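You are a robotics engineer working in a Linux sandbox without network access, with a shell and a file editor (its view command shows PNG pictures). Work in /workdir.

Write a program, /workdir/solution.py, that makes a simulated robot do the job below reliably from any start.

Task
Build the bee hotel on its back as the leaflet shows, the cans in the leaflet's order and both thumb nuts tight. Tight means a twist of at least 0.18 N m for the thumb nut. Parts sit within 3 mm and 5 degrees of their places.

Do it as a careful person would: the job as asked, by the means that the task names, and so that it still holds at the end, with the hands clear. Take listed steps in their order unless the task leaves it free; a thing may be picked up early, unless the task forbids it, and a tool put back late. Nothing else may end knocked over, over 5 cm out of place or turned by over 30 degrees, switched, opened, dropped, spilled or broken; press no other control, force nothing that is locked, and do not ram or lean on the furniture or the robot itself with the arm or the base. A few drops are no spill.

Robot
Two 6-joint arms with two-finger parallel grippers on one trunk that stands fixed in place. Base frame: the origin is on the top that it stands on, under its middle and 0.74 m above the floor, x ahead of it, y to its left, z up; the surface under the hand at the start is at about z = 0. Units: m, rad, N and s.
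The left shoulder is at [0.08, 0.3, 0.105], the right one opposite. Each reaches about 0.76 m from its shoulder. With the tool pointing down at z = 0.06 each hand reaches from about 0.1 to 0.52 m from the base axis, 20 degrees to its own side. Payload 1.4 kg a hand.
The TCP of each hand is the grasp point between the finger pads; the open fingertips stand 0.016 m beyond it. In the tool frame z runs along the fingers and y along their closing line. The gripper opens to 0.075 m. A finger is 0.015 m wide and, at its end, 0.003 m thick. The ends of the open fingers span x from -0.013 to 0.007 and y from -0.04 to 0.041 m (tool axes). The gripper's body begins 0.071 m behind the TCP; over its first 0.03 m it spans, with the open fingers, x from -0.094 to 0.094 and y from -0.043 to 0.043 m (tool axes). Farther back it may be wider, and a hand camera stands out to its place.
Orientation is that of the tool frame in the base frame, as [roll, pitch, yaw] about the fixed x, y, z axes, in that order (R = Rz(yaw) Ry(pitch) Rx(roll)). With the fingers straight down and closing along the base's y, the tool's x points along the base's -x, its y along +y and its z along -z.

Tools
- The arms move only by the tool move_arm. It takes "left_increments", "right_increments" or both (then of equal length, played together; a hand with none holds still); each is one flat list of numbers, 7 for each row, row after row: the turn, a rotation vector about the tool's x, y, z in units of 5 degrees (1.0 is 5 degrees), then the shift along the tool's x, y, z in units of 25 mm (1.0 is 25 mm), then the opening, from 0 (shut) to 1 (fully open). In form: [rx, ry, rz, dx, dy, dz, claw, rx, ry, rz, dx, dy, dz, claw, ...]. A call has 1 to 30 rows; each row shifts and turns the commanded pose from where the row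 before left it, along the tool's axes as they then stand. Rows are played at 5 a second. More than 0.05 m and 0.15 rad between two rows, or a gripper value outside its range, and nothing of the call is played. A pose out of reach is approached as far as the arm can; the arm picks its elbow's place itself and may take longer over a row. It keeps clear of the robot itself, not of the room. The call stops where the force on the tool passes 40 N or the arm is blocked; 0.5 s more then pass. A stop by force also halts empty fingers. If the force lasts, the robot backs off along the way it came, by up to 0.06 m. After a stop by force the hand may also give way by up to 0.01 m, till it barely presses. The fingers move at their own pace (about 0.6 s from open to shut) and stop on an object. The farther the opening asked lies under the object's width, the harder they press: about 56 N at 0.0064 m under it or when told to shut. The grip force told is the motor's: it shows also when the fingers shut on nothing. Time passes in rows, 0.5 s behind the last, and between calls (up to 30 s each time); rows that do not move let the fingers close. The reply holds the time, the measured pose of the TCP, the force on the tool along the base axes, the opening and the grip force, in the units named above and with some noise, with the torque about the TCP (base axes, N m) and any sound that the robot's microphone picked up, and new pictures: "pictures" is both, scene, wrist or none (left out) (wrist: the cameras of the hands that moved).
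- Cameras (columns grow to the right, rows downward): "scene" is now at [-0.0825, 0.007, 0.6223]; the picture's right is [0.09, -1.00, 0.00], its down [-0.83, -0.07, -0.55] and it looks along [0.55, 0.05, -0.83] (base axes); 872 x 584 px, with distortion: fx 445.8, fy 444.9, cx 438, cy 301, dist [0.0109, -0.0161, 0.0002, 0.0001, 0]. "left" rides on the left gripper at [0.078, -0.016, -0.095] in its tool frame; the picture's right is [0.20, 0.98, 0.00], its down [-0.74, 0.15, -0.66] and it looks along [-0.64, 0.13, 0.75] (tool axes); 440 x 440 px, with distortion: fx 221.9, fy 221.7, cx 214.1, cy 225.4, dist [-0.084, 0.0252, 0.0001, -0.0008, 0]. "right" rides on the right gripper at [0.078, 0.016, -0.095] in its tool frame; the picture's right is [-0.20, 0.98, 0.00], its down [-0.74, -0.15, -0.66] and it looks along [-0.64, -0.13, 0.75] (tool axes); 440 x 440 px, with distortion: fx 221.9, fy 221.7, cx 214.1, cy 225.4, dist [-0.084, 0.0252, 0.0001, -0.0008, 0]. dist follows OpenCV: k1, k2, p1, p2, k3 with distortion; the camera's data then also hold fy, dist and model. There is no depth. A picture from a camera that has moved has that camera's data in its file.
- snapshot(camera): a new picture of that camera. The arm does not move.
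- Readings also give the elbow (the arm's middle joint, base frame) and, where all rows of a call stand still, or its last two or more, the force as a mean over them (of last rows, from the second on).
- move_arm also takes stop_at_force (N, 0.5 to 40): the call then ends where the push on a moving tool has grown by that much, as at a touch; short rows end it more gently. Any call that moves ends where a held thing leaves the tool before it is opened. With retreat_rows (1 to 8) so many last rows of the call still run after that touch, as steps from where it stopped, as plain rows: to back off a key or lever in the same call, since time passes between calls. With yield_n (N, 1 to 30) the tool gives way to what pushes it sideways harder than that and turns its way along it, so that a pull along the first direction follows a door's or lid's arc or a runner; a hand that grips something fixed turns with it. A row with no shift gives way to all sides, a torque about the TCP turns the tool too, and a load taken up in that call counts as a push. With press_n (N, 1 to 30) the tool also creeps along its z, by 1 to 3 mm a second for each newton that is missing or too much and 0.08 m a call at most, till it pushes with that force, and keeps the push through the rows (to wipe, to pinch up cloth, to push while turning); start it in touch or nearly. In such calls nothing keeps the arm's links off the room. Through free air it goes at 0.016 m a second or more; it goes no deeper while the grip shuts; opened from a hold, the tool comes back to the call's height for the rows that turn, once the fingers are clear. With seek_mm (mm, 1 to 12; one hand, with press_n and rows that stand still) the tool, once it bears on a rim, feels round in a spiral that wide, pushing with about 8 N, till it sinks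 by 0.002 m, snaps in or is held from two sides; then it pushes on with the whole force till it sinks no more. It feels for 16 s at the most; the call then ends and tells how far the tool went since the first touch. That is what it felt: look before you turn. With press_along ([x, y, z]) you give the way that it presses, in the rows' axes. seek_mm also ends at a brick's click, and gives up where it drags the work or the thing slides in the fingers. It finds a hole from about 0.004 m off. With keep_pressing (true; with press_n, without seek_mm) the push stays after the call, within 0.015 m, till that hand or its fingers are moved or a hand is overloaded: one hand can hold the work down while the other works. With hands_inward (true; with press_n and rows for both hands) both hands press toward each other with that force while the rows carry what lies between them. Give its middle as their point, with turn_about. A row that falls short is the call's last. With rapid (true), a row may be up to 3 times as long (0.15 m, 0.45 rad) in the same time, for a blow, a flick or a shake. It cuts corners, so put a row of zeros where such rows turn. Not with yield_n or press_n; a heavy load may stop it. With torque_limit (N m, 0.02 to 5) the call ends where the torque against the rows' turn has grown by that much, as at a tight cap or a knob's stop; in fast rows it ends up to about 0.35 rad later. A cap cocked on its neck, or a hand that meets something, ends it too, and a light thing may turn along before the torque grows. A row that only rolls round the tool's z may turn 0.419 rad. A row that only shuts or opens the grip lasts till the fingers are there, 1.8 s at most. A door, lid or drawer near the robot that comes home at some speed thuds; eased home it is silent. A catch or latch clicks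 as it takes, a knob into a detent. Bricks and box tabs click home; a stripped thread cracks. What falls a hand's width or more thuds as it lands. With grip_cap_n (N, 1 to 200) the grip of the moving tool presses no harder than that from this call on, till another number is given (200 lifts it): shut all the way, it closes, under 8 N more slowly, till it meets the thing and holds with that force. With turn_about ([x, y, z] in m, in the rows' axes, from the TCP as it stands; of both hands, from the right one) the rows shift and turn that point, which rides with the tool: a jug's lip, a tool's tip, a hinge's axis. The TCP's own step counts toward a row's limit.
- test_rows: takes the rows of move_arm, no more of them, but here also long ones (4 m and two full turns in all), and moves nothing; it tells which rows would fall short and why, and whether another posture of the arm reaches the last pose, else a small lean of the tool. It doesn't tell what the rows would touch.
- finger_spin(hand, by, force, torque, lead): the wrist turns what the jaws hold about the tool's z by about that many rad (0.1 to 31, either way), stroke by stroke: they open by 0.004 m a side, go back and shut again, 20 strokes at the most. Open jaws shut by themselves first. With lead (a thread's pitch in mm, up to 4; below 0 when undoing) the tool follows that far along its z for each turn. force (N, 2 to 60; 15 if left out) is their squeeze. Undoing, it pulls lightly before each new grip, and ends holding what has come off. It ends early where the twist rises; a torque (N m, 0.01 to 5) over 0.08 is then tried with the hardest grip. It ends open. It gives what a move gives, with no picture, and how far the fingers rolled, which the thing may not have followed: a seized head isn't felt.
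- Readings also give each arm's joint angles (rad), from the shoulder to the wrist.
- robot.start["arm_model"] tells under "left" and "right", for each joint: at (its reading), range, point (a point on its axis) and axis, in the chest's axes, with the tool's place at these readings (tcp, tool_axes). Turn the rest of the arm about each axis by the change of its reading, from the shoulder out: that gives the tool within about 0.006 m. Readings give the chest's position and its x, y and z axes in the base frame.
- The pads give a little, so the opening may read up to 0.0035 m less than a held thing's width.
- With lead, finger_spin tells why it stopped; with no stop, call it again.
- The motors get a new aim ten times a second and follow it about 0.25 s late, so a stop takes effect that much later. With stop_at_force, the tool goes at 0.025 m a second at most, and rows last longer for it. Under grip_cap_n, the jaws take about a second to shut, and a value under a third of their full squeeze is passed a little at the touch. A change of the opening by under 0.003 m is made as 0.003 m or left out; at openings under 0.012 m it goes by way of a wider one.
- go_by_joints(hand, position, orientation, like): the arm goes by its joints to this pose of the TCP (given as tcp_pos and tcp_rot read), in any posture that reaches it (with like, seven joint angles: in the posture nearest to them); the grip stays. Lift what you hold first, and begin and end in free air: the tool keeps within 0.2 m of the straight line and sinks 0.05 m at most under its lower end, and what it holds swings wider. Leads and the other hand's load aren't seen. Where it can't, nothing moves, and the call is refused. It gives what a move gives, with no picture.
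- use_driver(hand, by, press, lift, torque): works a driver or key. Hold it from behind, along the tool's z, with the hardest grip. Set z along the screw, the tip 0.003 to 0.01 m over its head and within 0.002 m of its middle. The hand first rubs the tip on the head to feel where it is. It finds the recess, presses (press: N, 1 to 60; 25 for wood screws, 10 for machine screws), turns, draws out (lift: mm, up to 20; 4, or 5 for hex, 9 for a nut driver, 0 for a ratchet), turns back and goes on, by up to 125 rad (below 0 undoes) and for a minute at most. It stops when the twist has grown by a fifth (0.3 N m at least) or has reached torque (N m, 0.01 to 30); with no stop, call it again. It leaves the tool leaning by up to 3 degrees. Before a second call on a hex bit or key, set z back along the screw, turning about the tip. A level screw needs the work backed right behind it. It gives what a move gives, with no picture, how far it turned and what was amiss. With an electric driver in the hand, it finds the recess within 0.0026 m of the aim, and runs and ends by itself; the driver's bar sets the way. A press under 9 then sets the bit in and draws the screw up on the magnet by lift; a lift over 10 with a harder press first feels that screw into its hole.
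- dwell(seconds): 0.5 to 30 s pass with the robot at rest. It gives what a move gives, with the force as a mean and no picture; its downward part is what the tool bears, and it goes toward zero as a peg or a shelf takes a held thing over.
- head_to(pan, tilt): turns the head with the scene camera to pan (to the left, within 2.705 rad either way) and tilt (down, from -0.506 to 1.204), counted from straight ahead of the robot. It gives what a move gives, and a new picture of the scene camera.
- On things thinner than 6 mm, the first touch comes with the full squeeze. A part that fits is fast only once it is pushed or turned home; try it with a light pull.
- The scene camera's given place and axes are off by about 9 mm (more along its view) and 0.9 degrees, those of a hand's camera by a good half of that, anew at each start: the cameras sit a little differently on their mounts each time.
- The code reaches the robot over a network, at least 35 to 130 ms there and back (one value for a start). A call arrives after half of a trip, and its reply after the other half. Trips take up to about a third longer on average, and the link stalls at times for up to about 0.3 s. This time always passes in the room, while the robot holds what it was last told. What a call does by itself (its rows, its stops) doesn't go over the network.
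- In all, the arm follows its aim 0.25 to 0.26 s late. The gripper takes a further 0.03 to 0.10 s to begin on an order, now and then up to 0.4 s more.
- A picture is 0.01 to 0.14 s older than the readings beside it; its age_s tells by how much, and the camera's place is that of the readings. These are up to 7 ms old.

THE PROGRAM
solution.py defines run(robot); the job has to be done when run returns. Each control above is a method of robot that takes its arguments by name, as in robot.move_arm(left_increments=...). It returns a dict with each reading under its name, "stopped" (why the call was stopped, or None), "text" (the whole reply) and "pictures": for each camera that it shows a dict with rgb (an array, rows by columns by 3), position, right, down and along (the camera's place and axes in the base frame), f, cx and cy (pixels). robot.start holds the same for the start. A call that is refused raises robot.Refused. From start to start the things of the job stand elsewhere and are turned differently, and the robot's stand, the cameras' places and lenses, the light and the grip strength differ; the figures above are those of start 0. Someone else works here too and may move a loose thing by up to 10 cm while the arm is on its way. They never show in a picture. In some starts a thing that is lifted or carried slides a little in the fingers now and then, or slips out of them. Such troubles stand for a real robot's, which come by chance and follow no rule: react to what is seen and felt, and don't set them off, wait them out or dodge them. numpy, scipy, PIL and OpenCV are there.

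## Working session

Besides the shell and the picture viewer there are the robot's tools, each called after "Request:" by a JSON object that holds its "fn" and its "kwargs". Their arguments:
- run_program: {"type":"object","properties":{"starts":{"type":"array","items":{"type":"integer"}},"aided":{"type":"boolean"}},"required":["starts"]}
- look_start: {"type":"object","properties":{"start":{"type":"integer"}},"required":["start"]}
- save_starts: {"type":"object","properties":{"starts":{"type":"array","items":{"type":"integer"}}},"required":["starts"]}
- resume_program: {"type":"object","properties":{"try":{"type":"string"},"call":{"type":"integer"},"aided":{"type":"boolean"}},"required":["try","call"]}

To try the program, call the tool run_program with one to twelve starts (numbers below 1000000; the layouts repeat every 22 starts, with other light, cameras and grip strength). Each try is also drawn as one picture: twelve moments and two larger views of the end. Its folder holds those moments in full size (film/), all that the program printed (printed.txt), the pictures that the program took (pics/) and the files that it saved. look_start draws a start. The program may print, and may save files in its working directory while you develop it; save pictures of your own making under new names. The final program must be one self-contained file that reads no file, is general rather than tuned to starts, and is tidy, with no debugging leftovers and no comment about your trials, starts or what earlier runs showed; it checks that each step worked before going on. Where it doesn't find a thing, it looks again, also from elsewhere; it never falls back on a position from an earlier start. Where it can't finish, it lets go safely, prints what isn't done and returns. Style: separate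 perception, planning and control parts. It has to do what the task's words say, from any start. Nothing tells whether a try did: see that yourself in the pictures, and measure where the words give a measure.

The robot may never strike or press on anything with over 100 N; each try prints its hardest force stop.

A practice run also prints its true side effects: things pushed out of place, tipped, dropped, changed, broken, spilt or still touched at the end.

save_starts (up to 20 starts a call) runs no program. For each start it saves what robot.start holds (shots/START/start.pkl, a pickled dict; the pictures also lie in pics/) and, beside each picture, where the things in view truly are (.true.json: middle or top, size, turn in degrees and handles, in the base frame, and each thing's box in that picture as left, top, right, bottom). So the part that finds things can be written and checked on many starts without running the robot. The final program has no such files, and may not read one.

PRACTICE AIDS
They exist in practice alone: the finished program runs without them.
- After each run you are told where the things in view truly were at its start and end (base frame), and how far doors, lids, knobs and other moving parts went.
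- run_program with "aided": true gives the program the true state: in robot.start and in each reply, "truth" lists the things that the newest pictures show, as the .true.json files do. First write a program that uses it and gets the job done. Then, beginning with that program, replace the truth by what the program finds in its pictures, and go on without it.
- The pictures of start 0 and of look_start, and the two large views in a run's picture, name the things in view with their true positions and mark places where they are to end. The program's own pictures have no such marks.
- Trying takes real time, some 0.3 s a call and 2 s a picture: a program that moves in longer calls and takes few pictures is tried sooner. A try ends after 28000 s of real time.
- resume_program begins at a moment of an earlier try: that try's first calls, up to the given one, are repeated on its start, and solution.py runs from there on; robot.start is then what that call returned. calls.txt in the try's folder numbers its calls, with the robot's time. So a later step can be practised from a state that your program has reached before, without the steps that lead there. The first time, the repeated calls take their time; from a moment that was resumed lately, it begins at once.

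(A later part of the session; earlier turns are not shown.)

```bash
cd /workdir && cat src/g_scene.py
```

```text
# ======================================================================================
# Perception: the things on the table, kept up to date from every picture
# ======================================================================================

TABLE_AREA = (-20, 650, -750, 850)
PICTURE_FLOOR = spread(0.06, 0.15)


def read_pose(reply, hand):
    rotation = Rotation.from_euler("xyz", reply[f"{hand}_tcp_rot"]).as_matrix()
    return pose_of(rotation, np.array(reply[f"{hand}_tcp_pos"]) * 1000)


class Thing(Node):
    def __init__(self, belief, kind, parent, local, covariance):
        super().__init__(belief, parent, local, covariance)
        self.kind, self.fitted, self.has_fallen, self.propped = kind, False, False, False

    def top(self):
        return apply(self.pose(), self.kind.height * UP)

    def faces(self, point):
        """Whether the end that belongs at the top is the one nearer to a point."""
        return bool(apply(inverse(self.pose() @ self.kind.standing), point)[2] > self.kind.upright.height / 2)

    def at_pinch(self, covariance):
        """A held thing's covariance, from one that is given at the fingertips in the tool's axes."""
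        slopes = adjoint(inverse(self.local) @ pose_of(None, 10 * UP))
        return slopes @ covariance @ slopes.T

    def leeway(self):
        """The covariance of a small, unnoticed move: in the fingers, in its seat or over the table."""
        if isinstance(self.parent, Tool):
            return self.at_pinch(spread((0.1, 3, 0.1), (1.5, 0.1, 2)))
        if self.parent:
            return spread((1.5, 1.5, 0.7 if self.kind.period else 0.01), (1, 1, 2.5))
        return spread(3, 4) if self.propped else spread((0.01, 0.01, 2 if self.kind.period else 0.01), (4, 4, 0.01))

    def is_snug(self):
        """Whether it can only move together with what carries it."""
        return isinstance(self.parent, Thing) and (bool(self.parent.kind.contents) or (self.fitted and not self.kind.roomy))

    def lineage(self):
        """What stands on the table and carries this thing, what is between them, and the thing itself."""
        return [*self.parent.lineage(), self] if isinstance(self.parent, Thing) else [self]


@dataclass
class Sighting:
    kind: Kind
    colour: float
    fit: Fit
    pose: np.ndarray    # in the base frame

    @property
    def merit(self):
        """By how much it passes the limits for its kind."""
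        colour, edges = self.colour - self.kind.least[0], self.fit.score - self.kind.least[1]
        return min(colour + edges, 0.1 + 2 * min(colour, edges))


class World:
    """All that the robot believes about itself and the things."""

    def __init__(self, start):
        self.belief = belief = Belief()
        trunk = Node(belief, None, pose_of(turn([0, -1.1 * DEG, 0]), -2.7 * UP), spread((0.4, 0.7, 0.01), (0.05, 0.05, 3)))
        self.head = Node(belief, None, View("scene", start["pictures"]["scene"]).read_pose, spread(0.05, 0.3))
        self.head_angles = start["head pan, tilt"]
        self.cameras = {"scene": Node(belief, self.head, np.eye(4), spread(0.7, 7))}
        self.tools, self.links, self.tints = {}, {}, {}
        self.things, self.lost, self.mirages = [], [], []
        self.mounts = {hand: inverse(read_pose(start, hand)) @ View(hand, start["pictures"][hand]).read_pose for hand in HANDS}
        for hand, mount in self.mounts.items():
            tool = Tool(belief, Linkage(start, hand), Node(belief, trunk, np.eye(4), spread(0.1, 3)))
            self.tools[hand], self.links[hand] = tool, arm_solids(tool.linkage)
            self.cameras[hand] = Node(belief, tool, mount, spread(0.4, 4.5))

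    def take(self, reply):
        """Takes in the readings of a reply, and gives its pictures."""
        for hand, tool in self.tools.items():
            if f"{hand}_tcp_pos" in reply:
                tool.follow(read_pose(reply, hand), reply[f"{hand}_gripper_width"] * 1000)
        views = {camera: View(camera, picture) for camera, picture in (reply.get("pictures") or {}).items()}
        if "scene" in views and np.abs(views["scene"].read_pose - self.head.local)[:3, :3].max() > 0.02:
            self.head.put(None, views["scene"].read_pose, spread(0.08, 0.5))
        return views

    def is_at_rest(self, view):
        """Whether the camera that took a picture stands where its arm was last read."""
        if view.camera == "scene":
            return True
        tool = self.tools[view.camera]
        twist = twist_between(tool.linkage.forward(tool.reading) @ self.mounts[view.camera], view.read_pose)
        return np.linalg.norm(twist[:3]) < 0.5 * DEG and np.linalg.norm(twist[3:]) < 2.5

    def all_of(self, kind):
        return [thing for thing in self.things if thing.kind.upright is kind]

    def one(self, kind):
        return next(iter(self.all_of(kind)), None)

    def with_riders(self, thing):
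        return [other for other in self.things if thing in other.lineage()]

    def missing(self):
        kinds = dict.fromkeys([*ON_THE_TABLE, *(part.kind.upright for part in self.lost)])
        return [kind for kind in kinds if len(self.all_of(kind)) < kind.count]

    def obstacles(self, without=()):
        """The solids that stand on the table, each with its pose."""
        standing = [thing for thing in self.things if thing not in without and not isinstance(thing.parent, Tool)]
        return ([(solid, np.eye(4)) for solid in FIXTURES + ARM_FEET]
                + [(solid, thing.pose()) for thing in standing for solid in thing.kind.shape.solids])

    def blockers(self, camera, without=()):
        """What may hide a thing from a camera: (solid, its pose in the camera's axes, margin)."""
        to_camera = inverse(self.cameras[camera].pose())
        blockers = [(solid, to_camera, 3) for solid in FIXTURES]
        for hand, tool in self.tools.items():
            gripper, pose = gripper_solids(round(tool.opening)), to_camera @ tool.pose()
            if hand == camera:
                blockers += [(solid, pose, 1.2) for solid in gripper[:-1]]
            else:
                frames = to_camera @ tool.root.pose() @ tool.linkage.frames(tool.joints())
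                blockers += [(solid, pose, 8) for solid in gripper]
                blockers += [(solid, frames[link], 8) for link, solid in self.links[hand]]
        for thing in self.things:
            if thing not in without:
                pose = to_camera @ thing.pose()
                blockers += [(solid, pose, -0.2) for solid in thing.kind.shape.solids]
        return blockers

    def fuse(self, origin, node, fit, floor=PICTURE_FLOOR):
        expected, slopes = self.belief.relative(origin, node)
        self.belief.fuse(slopes, floor, fit.information, fit.information @ twist_between(expected, fit.pose) + fit.pull)

    def constrain(self, origin, node, pose, covariance):
        """Takes in what is known without a picture about the pose of node in origin's axes."""
        information = np.linalg.inv(covariance)
        self.fuse(origin, node, Fit(pose, information, np.zeros(6), 1.0, 0.0, 0), np.zeros((6, 6)))

    def grasp(self, hand, part):
        """The fingers have shut on a part: it rides with the tool now, square between them."""
        tool = self.tools[hand]
        part.attach(tool)
        tool.held, tool.gap, part.propped = part, part.kind.width, False
        askew = max(0.0, abs(part.local[1, 2]) / DEG - 4)
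        self.belief.loosen(part.span, part.at_pinch(spread((1.2 + askew, 1.0, 2.0 if part.kind.period else 0.01), (0.6, 1.5, 0.4))))
        grip = inverse(part.local)
        across = unit(grip[:3, 1] * (1, 1, 0))
        x, y, heading = min(part.kind.holds, key=lambda hold: np.linalg.norm(hold[:2] - grip[:2, 3]))
        if part.kind.period:
            face = np.array([-math.sin(heading), math.cos(heading), 0])
            across = face * np.sign(face @ across)
        squared = turn(np.cross(grip[:3, 1], across)) @ grip[:3, :3]
        grip = pose_of(squared, grip[:3, 3] - across * (across @ (grip[:3, 3] - (x, y, 0))))
        slopes = adjoint(inverse(grip))
        play = spread((0.5 + askew, 1e4, 0.3 if part.kind.period else 1e4), (1e3, 0.5, 1e3))
        information = slopes.T @ np.linalg.inv(play) @ slopes
        self.fuse(tool, part, Fit(inverse(grip), information, np.zeros(6), 1.0, 0.0, 0))

    def release(self, hand, owner):
        tool = self.tools[hand]
        part, tool.held = tool.held, None
        part.attach(owner)
        self.belief.loosen(part.span, spread((0.7, 0.7, 0.5 if part.kind.period else 0.01), (0.8, 0.8, 1.5)))

    def lose(self, part):
        """A part has gone, nobody knows where."""
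        self.things.remove(part)
        self.lost.append(part)
        part.fitted, part.has_fallen = False, True
        if isinstance(part.parent, Tool):
            part.parent.held = None
        else:
            self.mirages.append((part.kind, part.pose()[:3, 3]))
        part.attach(None)

    def count_as_righted(self, part):
        """From now on a fallen part that a hand holds is to be set down with a quarter turn towards standing."""
        options, fingers = part.kind.turns() @ part.kind.quarter, part.local[2, :3]
        part.reframe(options[np.argmin(options[:, :3, 2] @ fingers)])
        part.kind = part.kind.righted

    def sink(self, nut, depth):
        """A nut has been turned, and should have gone so far down its stud."""
        nut.local = shifted(nut.local, -depth * UP)
        self.belief.loosen(nut.span, spread(0.01, (0.01, 0.01, 0.05 + 0.25 * depth)))

    def settle(self, part, local=None):
        """A part stands flat in its seat, or else on the table."""
        if local is None:
            local = level_pose(*part.local[:2, 3], 0, yaw_of(part.local))
            self.constrain(None, part, local, spread((0.05, 0.05, 100), (100, 100, 0.15)))
        else:
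            self.constrain(part.parent, part, local,
                           spread((0.3, 0.3, 0.6 if part.kind.period else 100), (*[part.kind.lead_in / 2] * 2, 0.3)))

    def touch(self, part, owner, point, height):
        """A point of a held part has met something at this height in its owner's axes."""
        self.belief.loosen(part.span, 0.5 * part.leeway())
        pose, slopes = self.belief.relative(owner, part)
        slope = np.r_[np.cross(point, pose[2, :3]), pose[2, :3]] / 0.7
        miss = (height - apply(pose, point)[2]) / 0.7
        self.belief.fuse(slopes, np.zeros((6, 6)), np.outer(slope, slope), slope * miss)

    def see_fingers(self, view):
        """Learns from its fingers where a hand's camera sits."""
        camera, tool = self.cameras[view.camera], self.tools[view.camera]
        expected, slopes = self.belief.relative(camera, tool)
        floor = spread(0.15, 0.8)
        fit = best_fit(view, finger_shape(view.camera, tool.opening), expected, self.belief.doubt(slopes) + floor, [])
        note("fingers", view, fit)  #dev
        if fit and fit.score > 0.6 and fit.surprise < 30:
            self.fuse(camera, tool, fit, floor)

    def see(self, view, thing, leeways=()):
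        """Fits a thing near where it is believed, with more and more leeway if need be. None if it is out of sight."""
        camera, tool = self.cameras[view.camera], self.tools.get(view.camera)
        shape, own = (self.whole_shape(thing.kind, thing), self.with_riders(thing)) if thing.kind.contents else (thing.kind.shape, [thing])
        expected, slopes = self.belief.relative(camera, thing)
        floor = PICTURE_FLOOR * (100 if thing.kind is LEAFLET else 1)
        prior, blockers = self.belief.doubt(slopes) + floor, self.blockers(view.camera, own)
        fit, granted = best_fit(view, shape, expected, prior, blockers), 0
        if fit is None:
            return None
        note(thing, view, fit, expected)  #dev
        least = min(0.85 * thing.kind.least[1], 0.47)
        mover = thing.lineage()[0] if thing.is_snug() else thing
        jolt = slopes[:, tool.span] @ tool.JOLT @ slopes[:, tool.span].T if tool else 0
        slide = slopes[:, mover.span] @ mover.leeway() @ slopes[:, mover.span].T
        for leeway in leeways:
            if fit.count >= 30 and (fit.score < (least if thing.parent else 0.62) or fit.surprise > 20):
                looser = best_fit(view, shape, expected, prior + jolt + leeway ** 2 * slide, blockers, 30)
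                note(thing, view, looser, expected, "loose", leeway)  #dev
                gain = max(0.1, 1.4 / math.sqrt(fit.count)) if thing.parent or fit.score >= least else 0.1
                if looser and looser.score > max(least + 0.03, fit.score + (gain if fit.surprise < 25 else -0.01)):
                    fit, granted = looser, leeway
        if fit.score < least or fit.surprise > 40:
            return False if fit.count >= 30 else None
        if granted:
            self.belief.loosen(mover.span, granted ** 2 * mover.leeway())
            if tool and thing.parent is not tool:
                self.belief.loosen(tool.span, tool.JOLT)
        self.fuse(camera, thing, fit, floor)
        return not (tool and thing.has_fallen and not thing.parent and self.turn_round(view, thing))

    def turn_round(self, view, part):
        """Swaps the ends of a part on the table if the view shows it the other way round; gives whether it does."""
        forms = [part.kind.upright, *FALLEN.get(part.kind.upright, ())]
        if len(forms) < 3 or not part.kind.shape.rods or part.kind.upright is NUT or self.shows_top(view, part) in (None, part.faces(self.cameras[view.camera].pose()[:3, 3])):
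            return False
        part.reframe(level_pose(0, 0, 0, math.pi))
        part.kind = forms[2 - forms.index(part.kind)]
        return True

    def shows_top(self, view, part):
        """Whether the end of a round part that faces the camera has the holes of its top; None if that is unclear."""
        kind, camera = part.kind.upright, self.cameras[view.camera].pose()
        pose, height = inverse(camera) @ part.pose() @ part.kind.standing, kind.height * part.faces(camera[:3, 3])
        face = apply(pose, at_height([circle(share * kind.width / 2, 16) for share in (0.05, 0.15, 0.3, 0.45, 0.6)], height))
        facing = unit(inverse(pose)[:3, 3] - height * UP)[2] * (1 if height else -1)
        if facing < 0.3 or not (view.shows(face) & in_sight(face, self.blockers(view.camera, [part]))).all():
            return None
        contrast = np.ptp(np.percentile(sample(view.tints, view.project(face))[:, 0], (8, 70)))
        note("ends", part.kind.name, bool(height), facing, contrast)  #dev
        return True if contrast > 0.3 else False if contrast < 0.16 else None

    def see_all(self, view, closely=()):
        """Refines the things on the table, and some others; gives for each whether it is where it is believed."""
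        eye, overview = self.cameras[view.camera].pose()[:3, 3], view.camera == "scene"
        standing = [thing for thing in self.things if thing.parent is None
                    and (overview or thing in closely or np.linalg.norm(thing.top() - eye) < 420)]
        standing.sort(key=lambda thing: -thing.kind.shape.solids[0].radius * (thing.kind is not LEAFLET) - 999 * (thing.kind is FRAME))
        return {thing: self.see(view, thing, (1, 3) if thing in closely else (1,) if overview or thing.kind is FRAME else ())
                for thing in dict.fromkeys([*standing, *closely])}

    def whole_shape(self, kind, thing=None):
        """The shape with what stands in it: now, or at first if the thing is yet to be found."""
        if thing:
            riders = [(other.kind.shape, inverse(thing.pose()) @ other.pose()) for other in self.things if thing in other.lineage()[:-1]]
        else:
            riders = [(part.shape, pose_of(None, place)) for part, place in kind.contents]
        return kind.shape.with_contents(riders) if riders else kind.shape

    def search_in(self, view, without=(), **options):
        """A search by colours, if this or an earlier picture of its camera has shown the table's colour."""
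        search = Search(view, self.cameras[view.camera].pose(), self.blockers(view.camera, without), **options)
        if view.table_tint is None:
            tint = search.table_tint()
            view.table_tint = self.tints[view.camera] = self.tints.get(view.camera) if tint is None else np.float32(tint)
        return None if view.table_tint is None else search

    def sightings(self, view, kind, thing=None, area=TABLE_AREA):
        """Where a kind of thing seems to stand in a view, best first, leaving out places that are taken."""
        own = self.with_riders(thing)
        search, shape, found = self.search_in(view, own), self.whole_shape(kind, thing), []
        if not search:
            return found
        camera, slopes = self.cameras[view.camera].placed()
        yaws = (-0.6, 0.6) if kind is LEAFLET else (0, kind.period)
        lateral = spread((0.3, 1, 3), (10, 10, 2)) if kind is LEAFLET else spread((0.3, 0.3, 3 if kind.period else 0.01), (4, 4, 0.5))
        for colour, pose in search.candidates(shape, np.eye(4), yaws, area, kind.count + 3):
            if colour > 0.7 * kind.least[0] and self.is_free(shape, pose, own):
                expected = inverse(camera) @ pose
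                prior = lateral + self.belief.doubt(adjoint(inverse(expected)) @ slopes) * np.outer(*[[1, 1, 0, 0, 0, 1]] * 2)
                fit = best_fit(view, shape, expected, prior, search.blockers)
                if fit:
                    found.append(Sighting(kind, colour, fit, camera @ fit.pose))
        note("sightings", view, kind, found)  #dev
        return sorted(found, key=lambda sighting: -sighting.merit)

    def clearance(self, points, without):
        """How far some points stay out of the things and the robot's post."""
        others = [(solid, np.eye(4)) for solid in FIXTURES[:2]]
        others += [(solid, thing.pose()) for thing in self.things if thing not in without and thing.kind is not LEAFLET
                   for solid in thing.kind.shape.solids]
        return min(solid.distance(apply(inverse(place), points)).min() for solid, place in others)

    def is_free(self, shape, pose, without=()):
        """Whether a shape has room on the table at this pose."""
        return self.clearance(at_height(apply(pose, shape.cores())[:, :2], 5), without) > 6

    def enter(self, kind, pose, thing=None):
        """Enters a new thing or a lost one, or the new place of a known one."""
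        propped = lean_of(pose) > 5 * DEG or pose[2, 3] > 6
        doubt = spread(3, 4) if propped else spread((0.05, 0.05, 3 if kind.period else 0.01), (8, 8, 0.15))
        pose = pose if propped else level_pose(*pose[:2, 3], 0, yaw_of(pose))
        thing = thing or next((part for part in self.lost if part.kind.upright is kind.upright), None)
        if thing in self.lost:
            self.lost.remove(thing)
            self.things.append(thing)
        if thing:
            thing.kind, thing.propped = kind, propped
            thing.put(None, pose, doubt)
        else:
            thing = Thing(self.belief, kind, None, pose, doubt)
            self.things += [thing] + [Thing(self.belief, part, thing, pose_of(None, place), spread(0.4, 0.4))
                                      for part, place in kind.contents]
        return thing

    def adopt(self, view, sighting, thing=None):
        """Enters a sighting on the table, and ties it to the camera that has made it."""
        kind = sighting.kind
        thing = self.enter(kind, level_pose(*sighting.pose[:2, 3], 0, yaw_of(sighting.pose)), thing)
        sheet = spread((0, 1, 0), (0, 0, 2)) * (kind is LEAFLET)
        self.belief.loosen(thing.span, spread((0, 0, 10 if kind.period else 0), (29, 29, 0)) + sheet)
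        note("adopt", view, thing, sighting)  #dev
        self.fuse(self.cameras[view.camera], thing, sighting.fit, spread(0.5, 1.5))

    def is_mirage(self, sighting):
        return any(kind is sighting.kind and np.linalg.norm(place - sighting.pose[:3, 3]) < 15 for kind, place in self.mirages)

    def discover(self, view, least_merit):
        """Adds the missing things that a view shows well enough."""
        for kind in self.missing():
            forms = [kind, *FALLEN[kind]] if any(part.kind.upright is kind for part in self.lost) else [kind]
            sightings = [sighting for form in forms for sighting in self.sightings(view, form)]
            for sighting in sorted(sightings, key=lambda sighting: -sighting.merit):
                if (sighting.merit > least_merit and len(self.all_of(kind)) < kind.count
                        and self.is_free(sighting.kind.shape, sighting.pose) and not self.is_mirage(sighting)):
                    self.adopt(view, sighting)

    def trace(self, searches, part, least_merit):
        """Seeks a part in several views: where it is believed, in its holder, and round about, also on other things."""
        (x, y), relief, upright = part.pose()[:2, 3], Relief(self.obstacles([part])), part.kind.upright
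        options = [(part.kind, part.pose())] + [(upright, holder.pose() @ pose_of(None, place)) for holder in self.things
                                                for kind, place in holder.kind.contents if kind is upright]
        for kind in (upright, *FALLEN[upright]):
            tilts, area = (60 * DEG, 0 if kind.shape.rods else 50 * DEG), (x - 200, x + 200, y - 200, y + 200)
            options += [(kind, pose) for pose in propped_poses(searches, kind.shape, relief, tilts, area, 4)]
            options += [(kind, pose) for search in searches[::2] for _, pose in
                        search.candidates(kind.shape, np.eye(4), (0, kind.period), area, 2)]
        found = []
        for kind, pose in options:
            fit, pose = joint_fit(searches, kind.shape, pose)
            if fit and lean_of(pose) < 50 * DEG and self.clearance(apply(pose, kind.shape.cores()), [part]) > 0:
                colour = np.mean([search.colour_scores(kind.shape, pose[None]) for search in searches])
                found.append(Sighting(kind, colour, fit, pose))
        found = sorted((sighting for sighting in found if not self.is_mirage(sighting)), key=lambda sighting: -sighting.merit)
        note("trace", searches, found, part)  #dev
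        if found and found[0].merit > least_merit:
            self.enter(found[0].kind, found[0].pose, part)
        elif part in self.things:
            self.lose(part)

    def find_again(self, view, thing, reach):
        """Searches round the place where a thing has last been."""
        x, y = thing.pose()[:2, 3]
        found = self.sightings(view, thing.kind, thing, (x - reach, x + reach, y - reach, y + reach))
        if found and found[0].merit > 0:
            self.adopt(view, found[0], thing)
        return bool(found and found[0].merit > 0)

    def can_order(self, view):
        """The cans' colours from left to right as the leaflet draws them, if this view shows that."""
        search = Search(view, self.cameras[view.camera].pose(), self.blockers(view.camera, [self.one(LEAFLET)]))
        for area in CAN_DRAWINGS:
            places = grid(*area, 1.0).reshape(-1, 2)
            pixels, visible = search.visible(apply(self.one(LEAFLET).pose(), on_leaflet(places)))
            red, green, blue = np.log(sample(view.image, pixels) + 6).T
            marks = {"red": red - np.maximum(green, blue), "yellow": np.minimum(red, green) - blue, "blue": blue - red}
            if visible.all():
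                middles = {}
                for colour, mark in marks.items():
                    best = np.argsort(-mark)[:25]
                    middles[colour] = np.median(places[best, 0])
                order = sorted(middles, key=lambda colour: -middles[colour])
                gaps = -np.diff([middles[colour] for colour in order])
                note("order", view, middles)  #dev
                if gaps.min() > 8 and gaps.max() < 22:
                    return order
        return None
```

```bash
cd /workdir && cat src/h_plan.py
```

```text
# ======================================================================================
# Planning: room round the things, grips and routes
# ======================================================================================

class Stuck(Exception):
    """The job cannot go on."""


class Setback(Exception):
    """A step has failed, and has to be planned afresh."""


@functools.lru_cache(maxsize=None)
def gripper_skin(opening):
    """Points on the fingertips, and on the rest of the hand."""
    solids = gripper_solids(opening)
    return skin(solids[:2], 6), np.vstack([skin(solids[2:4], 13), skin(solids[4::2], 18), skin(solids[5:6], 25)])


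@functools.lru_cache(maxsize=None)
def thing_skin(kind, whole=False):
    """Points all over a part; of a long one just those near its foot, unless the whole is asked for."""
    points = skin(kind.shape.solids, float(np.clip(np.ptp(kind.shape.corners(), axis=0).max() / 12, 6, 9)))
    return points[points[:, 2] < 0.3 * kind.height + 6] if kind.period and not whole else points


class Room(Relief):
    """The heights of all that stands on the table, each grown sideways by several margins."""

    MARGINS = np.array([0, 1, 2, 3, 5, 8, 12, 18])

    def __init__(self, world, without=()):
        super().__init__(world.obstacles(without))
        layers = [self.heights]
        for step in np.diff(self.MARGINS):
            layers.append(cv2.dilate(layers[-1], cv2.getStructuringElement(cv2.MORPH_ELLIPSE, (2 * step + 1,) * 2)))
        self.layers = np.stack(layers, -1).reshape(-1, len(layers))

    def around(self, poses, points, upward=1.0):
        """For each pose, the margin that its points keep; upward scales the margin from below. -1 if they touch."""
        points = apply_each(poses, points).astype(np.float32)
        cells = self.cells(points)
        heights = self.layers[cells[..., 0] * self.SIZE[1] + cells[..., 1]]
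        kept = ((points[..., 2:] - heights).min(-2) >= upward * self.MARGINS).sum(-1)
        return np.r_[-1, self.MARGINS][kept]

    def headroom(self, kind, pose, margin):
        """How far a part has to rise from a pose until it has this margin all round."""
        rises = np.arange(0, 130, 2.0)
        poses = np.array([shifted(pose, (rise + 1) * UP) for rise in rises])
        return rises[np.argmax(self.around(poses, thing_skin(kind), 0.0) >= margin)]

    def for_hand(self, poses, opening, upward=1.0):
        tips, body = gripper_skin(round(opening))
        return self.around(poses, tips, upward), self.around(poses, body)


def hand_pose(place, heading, pitch):
    """The fingers point down, leaning by pitch towards the heading, which the camera faces too."""
    return pose_of(turn([0, 0, heading]) @ turn([0, -pitch, 0]) @ np.diag([-1.0, 1, -1]), place)


def grip_on(kind, hold, pitch):
    """The tool in a thing's axes, with the fingertips as deep as its kind takes."""
    x, y, heading = hold
    pinch = 5.0 if kind.depth < 13 else 7.0
    height = kind.height - kind.depth + pinch * math.cos(pitch) + 7.5 * abs(math.sin(pitch))
    return hand_pose((x, y, height), heading, pitch) @ pose_of(None, (pinch - FINGERTIP) * UP)


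def varied(grips, offset, tilt, rise):
    """Grips for tight corners: shifted along the pads, tilted sideways about the pinch, and raised."""
    along, pinch = unit(np.cross(grips[..., :3, 1], UP)), grips[..., :3, 3] + 10 * grips[..., :3, 2]
    turns, grips = Rotation.from_rotvec(tilt * along.reshape(-1, 3)).as_matrix(), np.array(grips)
    grips[..., :3, :3] = turns.reshape(*along.shape, 3) @ grips[..., :3, :3]
    grips[..., :3, 3] = pinch - 10 * grips[..., :3, 2] + offset * along + rise * UP
    return grips


def approach_opening(kind):
    return min(FULL_OPENING, kind.width + 12)


def pads_on(kind):
    """Where the fingers meet a part, in the tool's axes."""
    return np.array([(0, -kind.width / 2, 10), (0, kind.width / 2, 10)])


def release_opening(width):
    return width + 5.5


@dataclass(eq=False)
class Seat:
    """Where a part belongs, and how far it goes down from the rim to get there. No owner means the table."""
    owner: Thing
    local: np.ndarray
    depth: float = 0.0
    part: Thing = None
    tries: int = 0          # how often its part has been put right, or screwed on
    turns: float = 0.0      # how far a nut has been screwed on
    tight: bool = False

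    def pose(self):
        return self.owner.pose() @ self.local if self.owner else self.local

    def offset(self):
        """How far its part stands off sideways."""
        return np.linalg.norm(self.part.local[:2, 3] - self.local[:2, 3])


@dataclass(eq=False)
class Move:
    hand: str
    grip: np.ndarray    # the tool in the part's axes
    cost: float
    part: Thing = None
    seat: Seat = None
    makeshift: bool = False     # whether the grip only serves to get the part to a freer place


class Planner:
    PITCHES = np.array([-48, -42, -36, -30, -24, -12, 0, 6, 12, 18, 24, 30, 35, 42, 48, 58]) * DEG
    SPARE = 0.025       # the least distance of a joint from its limits
    FAIR = 6.0          # a move that costs more is worth a change of grip
    DEAR = 30.0         # and one that costs more than this is a last resort

    def __init__(self, world):
        self.world, self.failed, self.dice = world, [], np.random.default_rng(0)
        self.wrists = {hand: [(link, skin([solid], 25)) for link, solid in world.links[hand][-2:]] for hand in HANDS}

    def way_out(self, poses, sunk):
        """The tool's shift for each mm that it rises: straight up, but along the fingers from the table beside an arm."""
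        bases = np.array([tool.linkage.base[:2] for tool in self.world.tools.values()])
        beside = np.linalg.norm(poses[..., None, :2, 3] - bases, axis=-1).min(-1, keepdims=True) < (0 if sunk else 120)
        ways = np.where(beside, -poses[..., :3, 2], UP - poses[..., 2:3, 1] * poses[..., :3, 1])
        return ways / np.maximum(ways[..., 2:], 0.5)

    def costs(self, room, hand, poses, opening, lift):
        """What it costs to work with the tool at each pose and to leave it by this shift; infinite where it cannot."""
        tool, costs = self.world.tools[hand], np.full(poses.shape[:-2], np.inf)
        levels, spare = tool.joints_for(np.stack([poses, shifted(poses, lift)]))
        joints, spare = levels[0], spare.min(0)
        reached = spare > self.SPARE
        if reached.any():
            tips, body = room.for_hand(poses[reached], opening, 0.0)
            crowding = np.interp(tips, (0, 1, 3, 5), (12, 5, 1, 0)) + np.interp(body, (3, 8, 12, 18), (8, 2, 0.5, 0))
            costs[reached] = np.where((tips < 0) | (body < 3), np.inf, crowding) + np.interp(
                spare[reached], (self.SPARE, 0.06, 0.12), (3, 0.7, 0)) + 0.15 * joints[reached, 5] ** 2
            gaps = np.minimum(*(self.elbow_room(hand, level[reached], opening) for level in levels))
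            gaps = np.where(self.wrist_room(room, hand, joints[reached]) < 8, -np.inf, gaps)
            costs[reached] += np.where(gaps < -2, np.inf, np.interp(gaps, (-2, 1, 7, 16, 25), (20, 9, 4, 1.2, 0)))
        return costs

    def wrist_room(self, room, hand, joints):
        """For each posture, the margin that forearm and wrist keep from the things."""
        tool = self.world.tools[hand]
        frames = tool.root.pose() @ tool.linkage.frames(joints)
        return np.min([room.around(frames[:, link], points) for link, points in self.wrists[hand]], 0)

    def elbow_room(self, hand, joints, opening):
        """For each posture, how far gripper and wrist stay from where the robot would stop them to spare its own body."""
        own, other = (self.world.tools[arm].linkage for arm in (hand, other_hand(hand)))
        readings = joints - self.world.tools[hand].error(joints)
        tools, pivots = own.forward(readings), own.hinges(readings)[0]
        points = guard_points(hand, opening) @ tools[:, :3, :3].transpose(0, 2, 1) + tools[:, None, :3, 3]
        zones = [*BODY_ZONES, (pivots[:, None, 1], pivots[:, None, 2], 60),
                 (*other.hinges(self.parked(other_hand(hand)))[0][1:3], 88)]
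        gaps = [distance_to_segment(points, start, end).min(1) - radius for start, end, radius in zones]
        gaps += [distance_to_segment(pivots[:, 3:], start, end).min(1) - radius - 45 for start, end, radius in BODY_ZONES]
        return np.min(gaps, 0)

    def grips(self, kind):
        """All grips, by hold and pitch, and then by the turns that leave the part the same."""
        grips = np.array([grip_on(kind, hold, pitch) for hold in kind.holds for pitch in self.PITCHES])
        return kind.turns() @ grips[:, None]

    def pick_costs(self, room, kind, pose, sunk=0.0, grips=None):
        """For each hand, the cost of each grip."""
        poses = pose @ (self.grips(kind) if grips is None else grips)
        slant, lift = (poses[..., 2, 1] / 0.2) ** 2, max(sunk + 8, 22) * self.way_out(poses, sunk)
        return {hand: self.costs(room, hand, poses, approach_opening(kind), lift) + slant for hand in HANDS}

    def righting_costs(self, room, kind):
        """For each hand and grip, what it costs to set a fallen part down here and there, turned towards standing."""
        stops = np.array([shifted(stop.pose(), 1.5 * UP) for stop in self.table_seats(room, kind.righted)[:30]])
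        grips = inverse(kind.quarter) @ self.grips(kind)[:, :1]
        poses, fit = (stops[:, None] @ kind.righted.turns()).reshape(-1, 4, 4) @ grips, grips[:, 0, 2, 2] < -0.5
        costs = {hand: np.full(poses.shape[:2], np.inf) for hand in HANDS}
        for hand in HANDS:
            costs[hand][fit] = self.costs(room, hand, poses[fit], release_opening(kind.width), 20 * UP)
        return costs

    def place_costs(self, room, kind, seat):
        if kind.righted and seat.owner:
            return self.righting_costs(room, kind)
        lift, opening = (room.headroom(kind, seat.pose(), 4) + 6) * UP, release_opening(kind.width)
        poses = shifted(seat.pose(), 1.5 * UP) @ self.grips(kind)
        return {hand: self.with_twist(kind, self.costs(room, hand, poses, opening, lift)) for hand in HANDS}

    @staticmethod
    def with_twist(kind, costs):
        """The costs by turn, for a part that has to be turned on clockwise from there."""
        return np.max([np.roll(costs, steps, -1) for steps in range(round(kind.twist / TURN_STEP) + 1)], 0)

    def distrust(self, part, hand, grips):
        """An extra cost for the grips that are like one that has failed on this part."""
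        costs = 0.0
        for move in self.failed:
            if move.part is part and move.hand == hand:
                cosines = ((grips[..., :3, :3] * move.grip[:3, :3]).sum((-1, -2)) - 1) / 2
                costs = costs + 0.5 + max(4, move.cost / 2) * np.exp(8 * (cosines - 1))
        return costs

    def best_move(self, kind, picks, places):
        """The hand and the grip that suit both ends of a move best."""
        leaning = np.tile((self.PITCHES / (20 * DEG)) ** 2, len(kind.holds))
        totals = np.array([picks[hand] + (places[hand].min(1) + leaning)[:, None] for hand in HANDS])
        hand, *grip = np.unravel_index(totals.argmin(), totals.shape)
        return Move(HANDS[hand], self.grips(kind)[tuple(grip)], totals.min())

    def table_seats(self, room, kind):
        """Free places between the arms, where a part can change hands."""
        yaws = np.arange(0, kind.period - 0.1, 30 * DEG) if kind.period else [0.0]
        poses = level_poses([(*place, yaw) for place in grid(110, 410, -220, 260, 20).reshape(-1, 2) for yaw in yaws])
        kept = room.around(level_pose(0, 0, 1) @ poses, thing_skin(kind), 0.0)
        free = self.dice.permutation(np.flatnonzero(kept >= 18))
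        return [Seat(None, poses[index]) for index in free[:120]]

    def onward(self, room, kind, stop, places):
        """The cost of taking a part from a stop on the table to its seat."""
        return self.best_move(kind, self.pick_costs(room, kind, stop.pose()), places).cost

    def share_out(self, parts, seats):
        """Shares the parts out among the seats, and gives the next move: straight there, or by way of the table."""
        kind, room, cleared = parts[0].kind, Room(self.world), Room(self.world, parts)
        picks = [{hand: costs + self.distrust(part, hand, self.grips(kind)) for hand, costs in
                  self.pick_costs(room, kind, part.pose(), cleared.headroom(kind, part.pose(), 1)).items()} for part in parts]
        places = [self.place_costs(cleared if len(parts) == 1 else room, kind, seat) for seat in seats]
        moves = [[self.best_move(kind, pick, place) for place in places] for pick in picks]
        costs = np.array([[min(move.cost, self.DEAR) for move in row] for row in moves])
        pairs = sorted(zip(*linear_sum_assignment(costs ** 2)), key=lambda pair: (costs[pair] > self.FAIR, -costs[pair]))
        for i, j in pairs:
            best = replace(moves[i][j], part=parts[i], seat=seats[j])
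            if best.cost > self.FAIR:
                for stop in self.table_seats(Room(self.world, [parts[i]]), kind):
                    first = self.best_move(kind, picks[i], self.pick_costs(room, kind, stop.pose()))
                    if first.cost + 3 < best.cost:
                        cost = first.cost + 3 + self.onward(room, kind, stop, places[j])
                        best = replace(first, cost=cost, part=parts[i], seat=stop) if cost < best.cost else best
            if best.cost < np.inf:
                break
        return best

    def easiest_pick(self, part, variations):
        """The move that just gets a part off its place at the least cost, with the grips varied in these ways."""
        room, sunk, moves = Room(self.world), Room(self.world, [part]).headroom(part.kind, part.pose(), 1), []
        for offset, tilt, rise in variations:
            grips = varied(self.grips(part.kind), offset, tilt * DEG, rise + abs(tilt) / 12)
            for hand, costs in self.pick_costs(room, part.kind, part.pose(), sunk, grips).items():
                costs = costs + self.distrust(part, hand, grips) + (abs(offset) + abs(tilt) / 8 + rise) ** 2 / 4
                moves.append(Move(hand, grips.reshape(-1, 4, 4)[costs.argmin()], costs.min(), part, Seat(None, part.pose())))
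        return min(moves, key=lambda move: move.cost)

    def next_move(self, parts, seats):
        """The next move: with the usual grips where they serve. Its cost is infinite if there is none."""
        best = self.share_out(parts, seats)
        if best.cost > self.DEAR:
            variations = itertools.product((0, -3, 3, -6, 6), (0, -7, 7, -13, 13), (0, 0.3 * best.part.kind.depth))
            unusual = self.easiest_pick(best.part, variations)
            if unusual.cost + self.FAIR < self.easiest_pick(best.part, [(0, 0, 0)]).cost:
                return replace(unusual, makeshift=True)
        return best

    def rake_for(self, part):
        """A hand and a path by which its shut fingers draw a part out into the open; None if there is none."""
        room, relief, tips = Room(self.world, [part]), Relief(self.world.obstacles()), gripper_skin(0)[0]
        points, ways = apply(part.pose(), thing_skin(part.kind, True)), at_height(circle(1, 16), 0)
        middle, top = points.mean(0) * (1, 1, 0), points[:, 2].max()
        gains = np.mean([room.around(level_poses(step * ways), points + UP, 0.0) for step in (6, 14, 22, 30, 45)], 0)
        options = [(hand_pose(middle - back * way, heading, pitch * DEG), (back + 25) * way, gain)
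                   for way, gain in zip(ways, gains) if gain >= gains.max() - 3
                   for back in np.multiply((0.1, 0.4, 0.7, 1.0), ((middle - points) @ way).max() + 6)
                   for heading in np.arange(24) * TURN_STEP for pitch in (-24, 0, 12, 24, 35)]
        starts, strokes, gains = map(np.array, zip(*options))
        paths = np.array([shifted(starts @ pose_of(None, -FINGERTIP * UP), share * strokes) for share in np.linspace(0, 1, 9)])
        on_part, beside = (np.array([ground.rested(poses, tips)[0][:, 2, 3] for poses in paths]) for ground in (relief, room))
        paths[..., 2, 3] = np.maximum(np.clip(on_part - 4.5, on_part[0] - 10, on_part[0] - 3), beside + 2.5)
        hooks = np.minimum(top - apply_each(paths[0], FINGERTIP * UP[None])[:, 0, 2], 12)
        merits = hooks + 0.5 * gains + self.dice.normal(size=len(gains))
        costs = np.array([self.costs(room, hand, paths[::2], 0, 25 * UP).max(0) - merits for hand in HANDS])
        hand, best = np.unravel_index(costs.argmin(), costs.shape)
        note("rake", HANDS[hand], paths[0, best], tuple(strokes[best]), costs.min())  #dev
        return (HANDS[hand], paths[:, best]) if costs.min() < np.inf else None

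    def stop_for(self, hand, seat):
        """A place on the table for the held part, from which it can go on to its seat. It is let go aslant if it must."""
        room, part = Room(self.world), self.world.tools[hand].held
        places, stops = self.place_costs(room, part.kind, seat), self.table_seats(room, part.kind)
        for slant in (0, 15, -15, 30, -30):
            rotation = turn(slant * DEG * part.local[1, :3])
            aslant = pose_of(rotation, -(part.kind.shape.corners() @ rotation[2]).min() * UP)
            costs = np.array([self.turn_at(room, hand, Seat(None, stop.local @ aslant))[1] for stop in stops])
            for index in np.flatnonzero(costs < np.inf):
                costs[index] += min(self.onward(room, part.kind, stops[index], places), 50)
            if costs.min(initial=np.inf) < np.inf:
                return Seat(None, stops[costs.argmin()].local @ aslant)
        raise Stuck(f"there is no place to put the {part.kind.name} down")

    def turn_at(self, room, hand, seat):
        """The turn of the held part in its seat that suits the hand best."""
        tool = self.world.tools[hand]
        kind, turns = tool.held.kind, tool.held.kind.turns()
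        poses = shifted(seat.pose(), 4 * UP) @ turns @ inverse(tool.held.local)
        lift = (room.headroom(kind, seat.pose(), 4) + 1) * UP
        costs = self.with_twist(kind, self.costs(room, hand, poses, release_opening(tool.gap) - 2, lift))
        return turns[costs.argmin()], costs.min()

    def sweep(self, nut, widest):
        """The best way to turn a nut: a hand, its grip, and the headings at which a stroke begins and ends."""
        room, best, least = Room(self.world, [nut]), None, np.inf
        poses = level_pose(*nut.pose()[:2, 3], WALL + ROOF_THICKNESS) @ self.grips(NUT)
        for hand in HANDS:
            costs = self.costs(room, hand, poses, approach_opening(NUT), (THREAD + 18) * UP)
            for steps in range(2, 1 + round(widest / TURN_STEP)):
                totals = (np.max([np.roll(costs, step, -1) for step in range(steps + 1)], 0)
                          + (self.PITCHES[:, None] / (20 * DEG)) ** 2 + 24 / steps)
                pitch, first = np.unravel_index(totals.argmin(), totals.shape)
                if totals.min() < least:
                    grip = grip_on(NUT, NUT.holds[0], self.PITCHES[pitch])
                    best, least = (hand, grip, first * TURN_STEP, (first - steps) * TURN_STEP), totals.min()
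        if best is None:
            raise Stuck("no hand can turn the thumb nut")
        return best

    def reachable(self, hand, pose, pivot):
        """Joints for a pose, leaned outwards about a point of the tool as little as the arm needs; None if that fails."""
        tool, point = self.world.tools[hand], apply(pose, pivot)
        axis = np.cross(unit((pose[:3, 3] - tool.linkage.base) * (1, 1, 0)), UP)
        leaned = np.tile(pose, (31, 1, 1))
        leaned[:, :3, :3] = Rotation.from_rotvec(np.outer(np.arange(31) * 1.5 * DEG, axis)).as_matrix() @ pose[:3, :3]
        leaned[:, :3, 3] = point - leaned[:, :3, :3] @ pivot
        joints, spare = tool.joints_for(leaned)
        return joints[np.argmax(spare > 0.02)] if (spare > 0.02).any() else None

    def lowest_point(self, hand):
        """The middle of the held part's foot, or of the fingertips, in the tool's axes."""
        part = self.world.tools[hand].held
        return part.local[:3, 3] if part else FINGERTIP * UP

    @staticmethod
    def leg_length(start, end):
        return np.abs((end - start) * (420, 350, 300, 200, 150, 90)).max(-1)

    def leg_toll(self, room, hand, start, end, leaving):
        """For coming close to things on a straight move of the joints; infinite if it touches, other than on leaving."""
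        tool, part = self.world.tools[hand], self.world.tools[hand].held
        postures = np.linspace(start, end, 2 + int(self.leg_length(start, end) / 6))[1:]
        poses = tool.pose_at(postures)
        kept = np.min([*room.for_hand(poses, tool.opening), self.wrist_room(room, hand, postures)], 0)
        if part:
            kept = np.minimum(kept, room.around(poses @ part.local, thing_skin(part.kind, part.has_fallen)))
        if (kept[3 if leaving else 0:] < 0).any():
            return np.inf
        kept = np.minimum(kept, self.elbow_room(hand, postures, tool.opening) + 3)
        return np.interp(kept, (-1, 0, 3, 8, 12, 18), (3000, 500, 120, 30, 8, 0)).sum()

    def detours(self, hand, joints):
        """Postures above a given one: with the hand turned the same way, and with the fingers straight down."""
        tool, pivot = self.world.tools[hand], self.lowest_point(hand)
        pose, base = tool.pose_at(joints), tool.linkage.base
        inward = unit((base - pose[:3, 3]) * (1, 1, 0))
        room_inward = max(0.0, (base - pose[:3, 3]) @ inward - 230)
        poses = [shifted(pose, up * UP + min(back, room_inward) * inward)
                 for up, back in ((25, 0), (50, 0), (80, 0), (115, 0), (50, 50), (90, 70), (130, 140))]
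        poses += [hand_pose(base + height * UP - reach * inward, yaw_of(pose) + math.pi, 0)
                  for reach, height in ((260, 190), (340, 190), (280, 250))]
        return [via for via in (self.reachable(hand, each, pivot) for each in poses) if via is not None]

    def route(self, room, hand, goal):
        """Joint postures that lead from where the arm is to the goal, round and over the things."""
        start = self.world.tools[hand].joints()
        postures = np.array([start, goal, *self.detours(hand, start), *self.detours(hand, goal)])
        costs, checked = self.leg_length(postures[:, None], postures) + 20, set()
        while True:
            totals, previous = dijkstra(costs, indices=0, return_predecessors=True)
            if totals[1] == np.inf:
                raise Setback(f"the {hand} hand has no free way there")
            stops = [1]
            while stops[0]:
                stops.insert(0, previous[stops[0]])
            legs = set(zip(stops, stops[1:])) - checked
            if not legs:
                note("route", hand, totals[1], len(stops) - 1, len(checked))  #dev
                return list(postures[stops[1:]])
            for first, last in legs:
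                costs[first, last] += self.leg_toll(room, hand, postures[first], postures[last], first == 0)
            checked |= legs

    def parked(self, hand):
        """A posture that is out of the other arm's way and out of the scene camera's view."""
        linkage, heading = self.world.tools[hand].linkage, (65 if hand == "left" else -65) * DEG
        place = linkage.base + (230 * math.cos(heading), 230 * math.sin(heading), 175)
        return linkage.solve(hand_pose(place, heading, 0))[0]

    def viewpoint(self, room, hand, point, roll=0.0, steep=False):
        """Joints from which the hand's camera sees a point, with the wrist rolled, and if asked from right above; or None."""
        tool = self.world.tools[hand]
        heading = math.atan2(*(point - tool.linkage.base)[1::-1])
        options = itertools.product((0, 12, 24, 36, -15, -30), (-60, -25, 10, -110), (130, 169, 104), (0, -0.4, 0.4))
        poses = np.array([pose_of(turn([0, 0, heading]) @ turn([0, -lean * DEG, 0]), point)
                          @ hand_pose((0, 0, 0), roll + extra, 0) @ pose_of(None, (-ahead, 0, -distance))
                          for lean, ahead, distance, extra in options])
        joints, spare = tool.joints_for(poses)
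        kept = np.min([*room.for_hand(shifted(poses, -15 * UP), tool.opening), self.elbow_room(hand, joints, tool.opening)], 0)
        good = (spare > 0.04) & (kept >= 18)
        steepness = np.minimum(unit((poses @ self.world.mounts[hand])[:, :3, 3] - point)[:, 2], 0.95)
        note("view", hand, float(np.max(good * steepness))) if steep else None  #dev
        return joints[np.argmax(good * steepness if steep else good)] if good.any() else None
```

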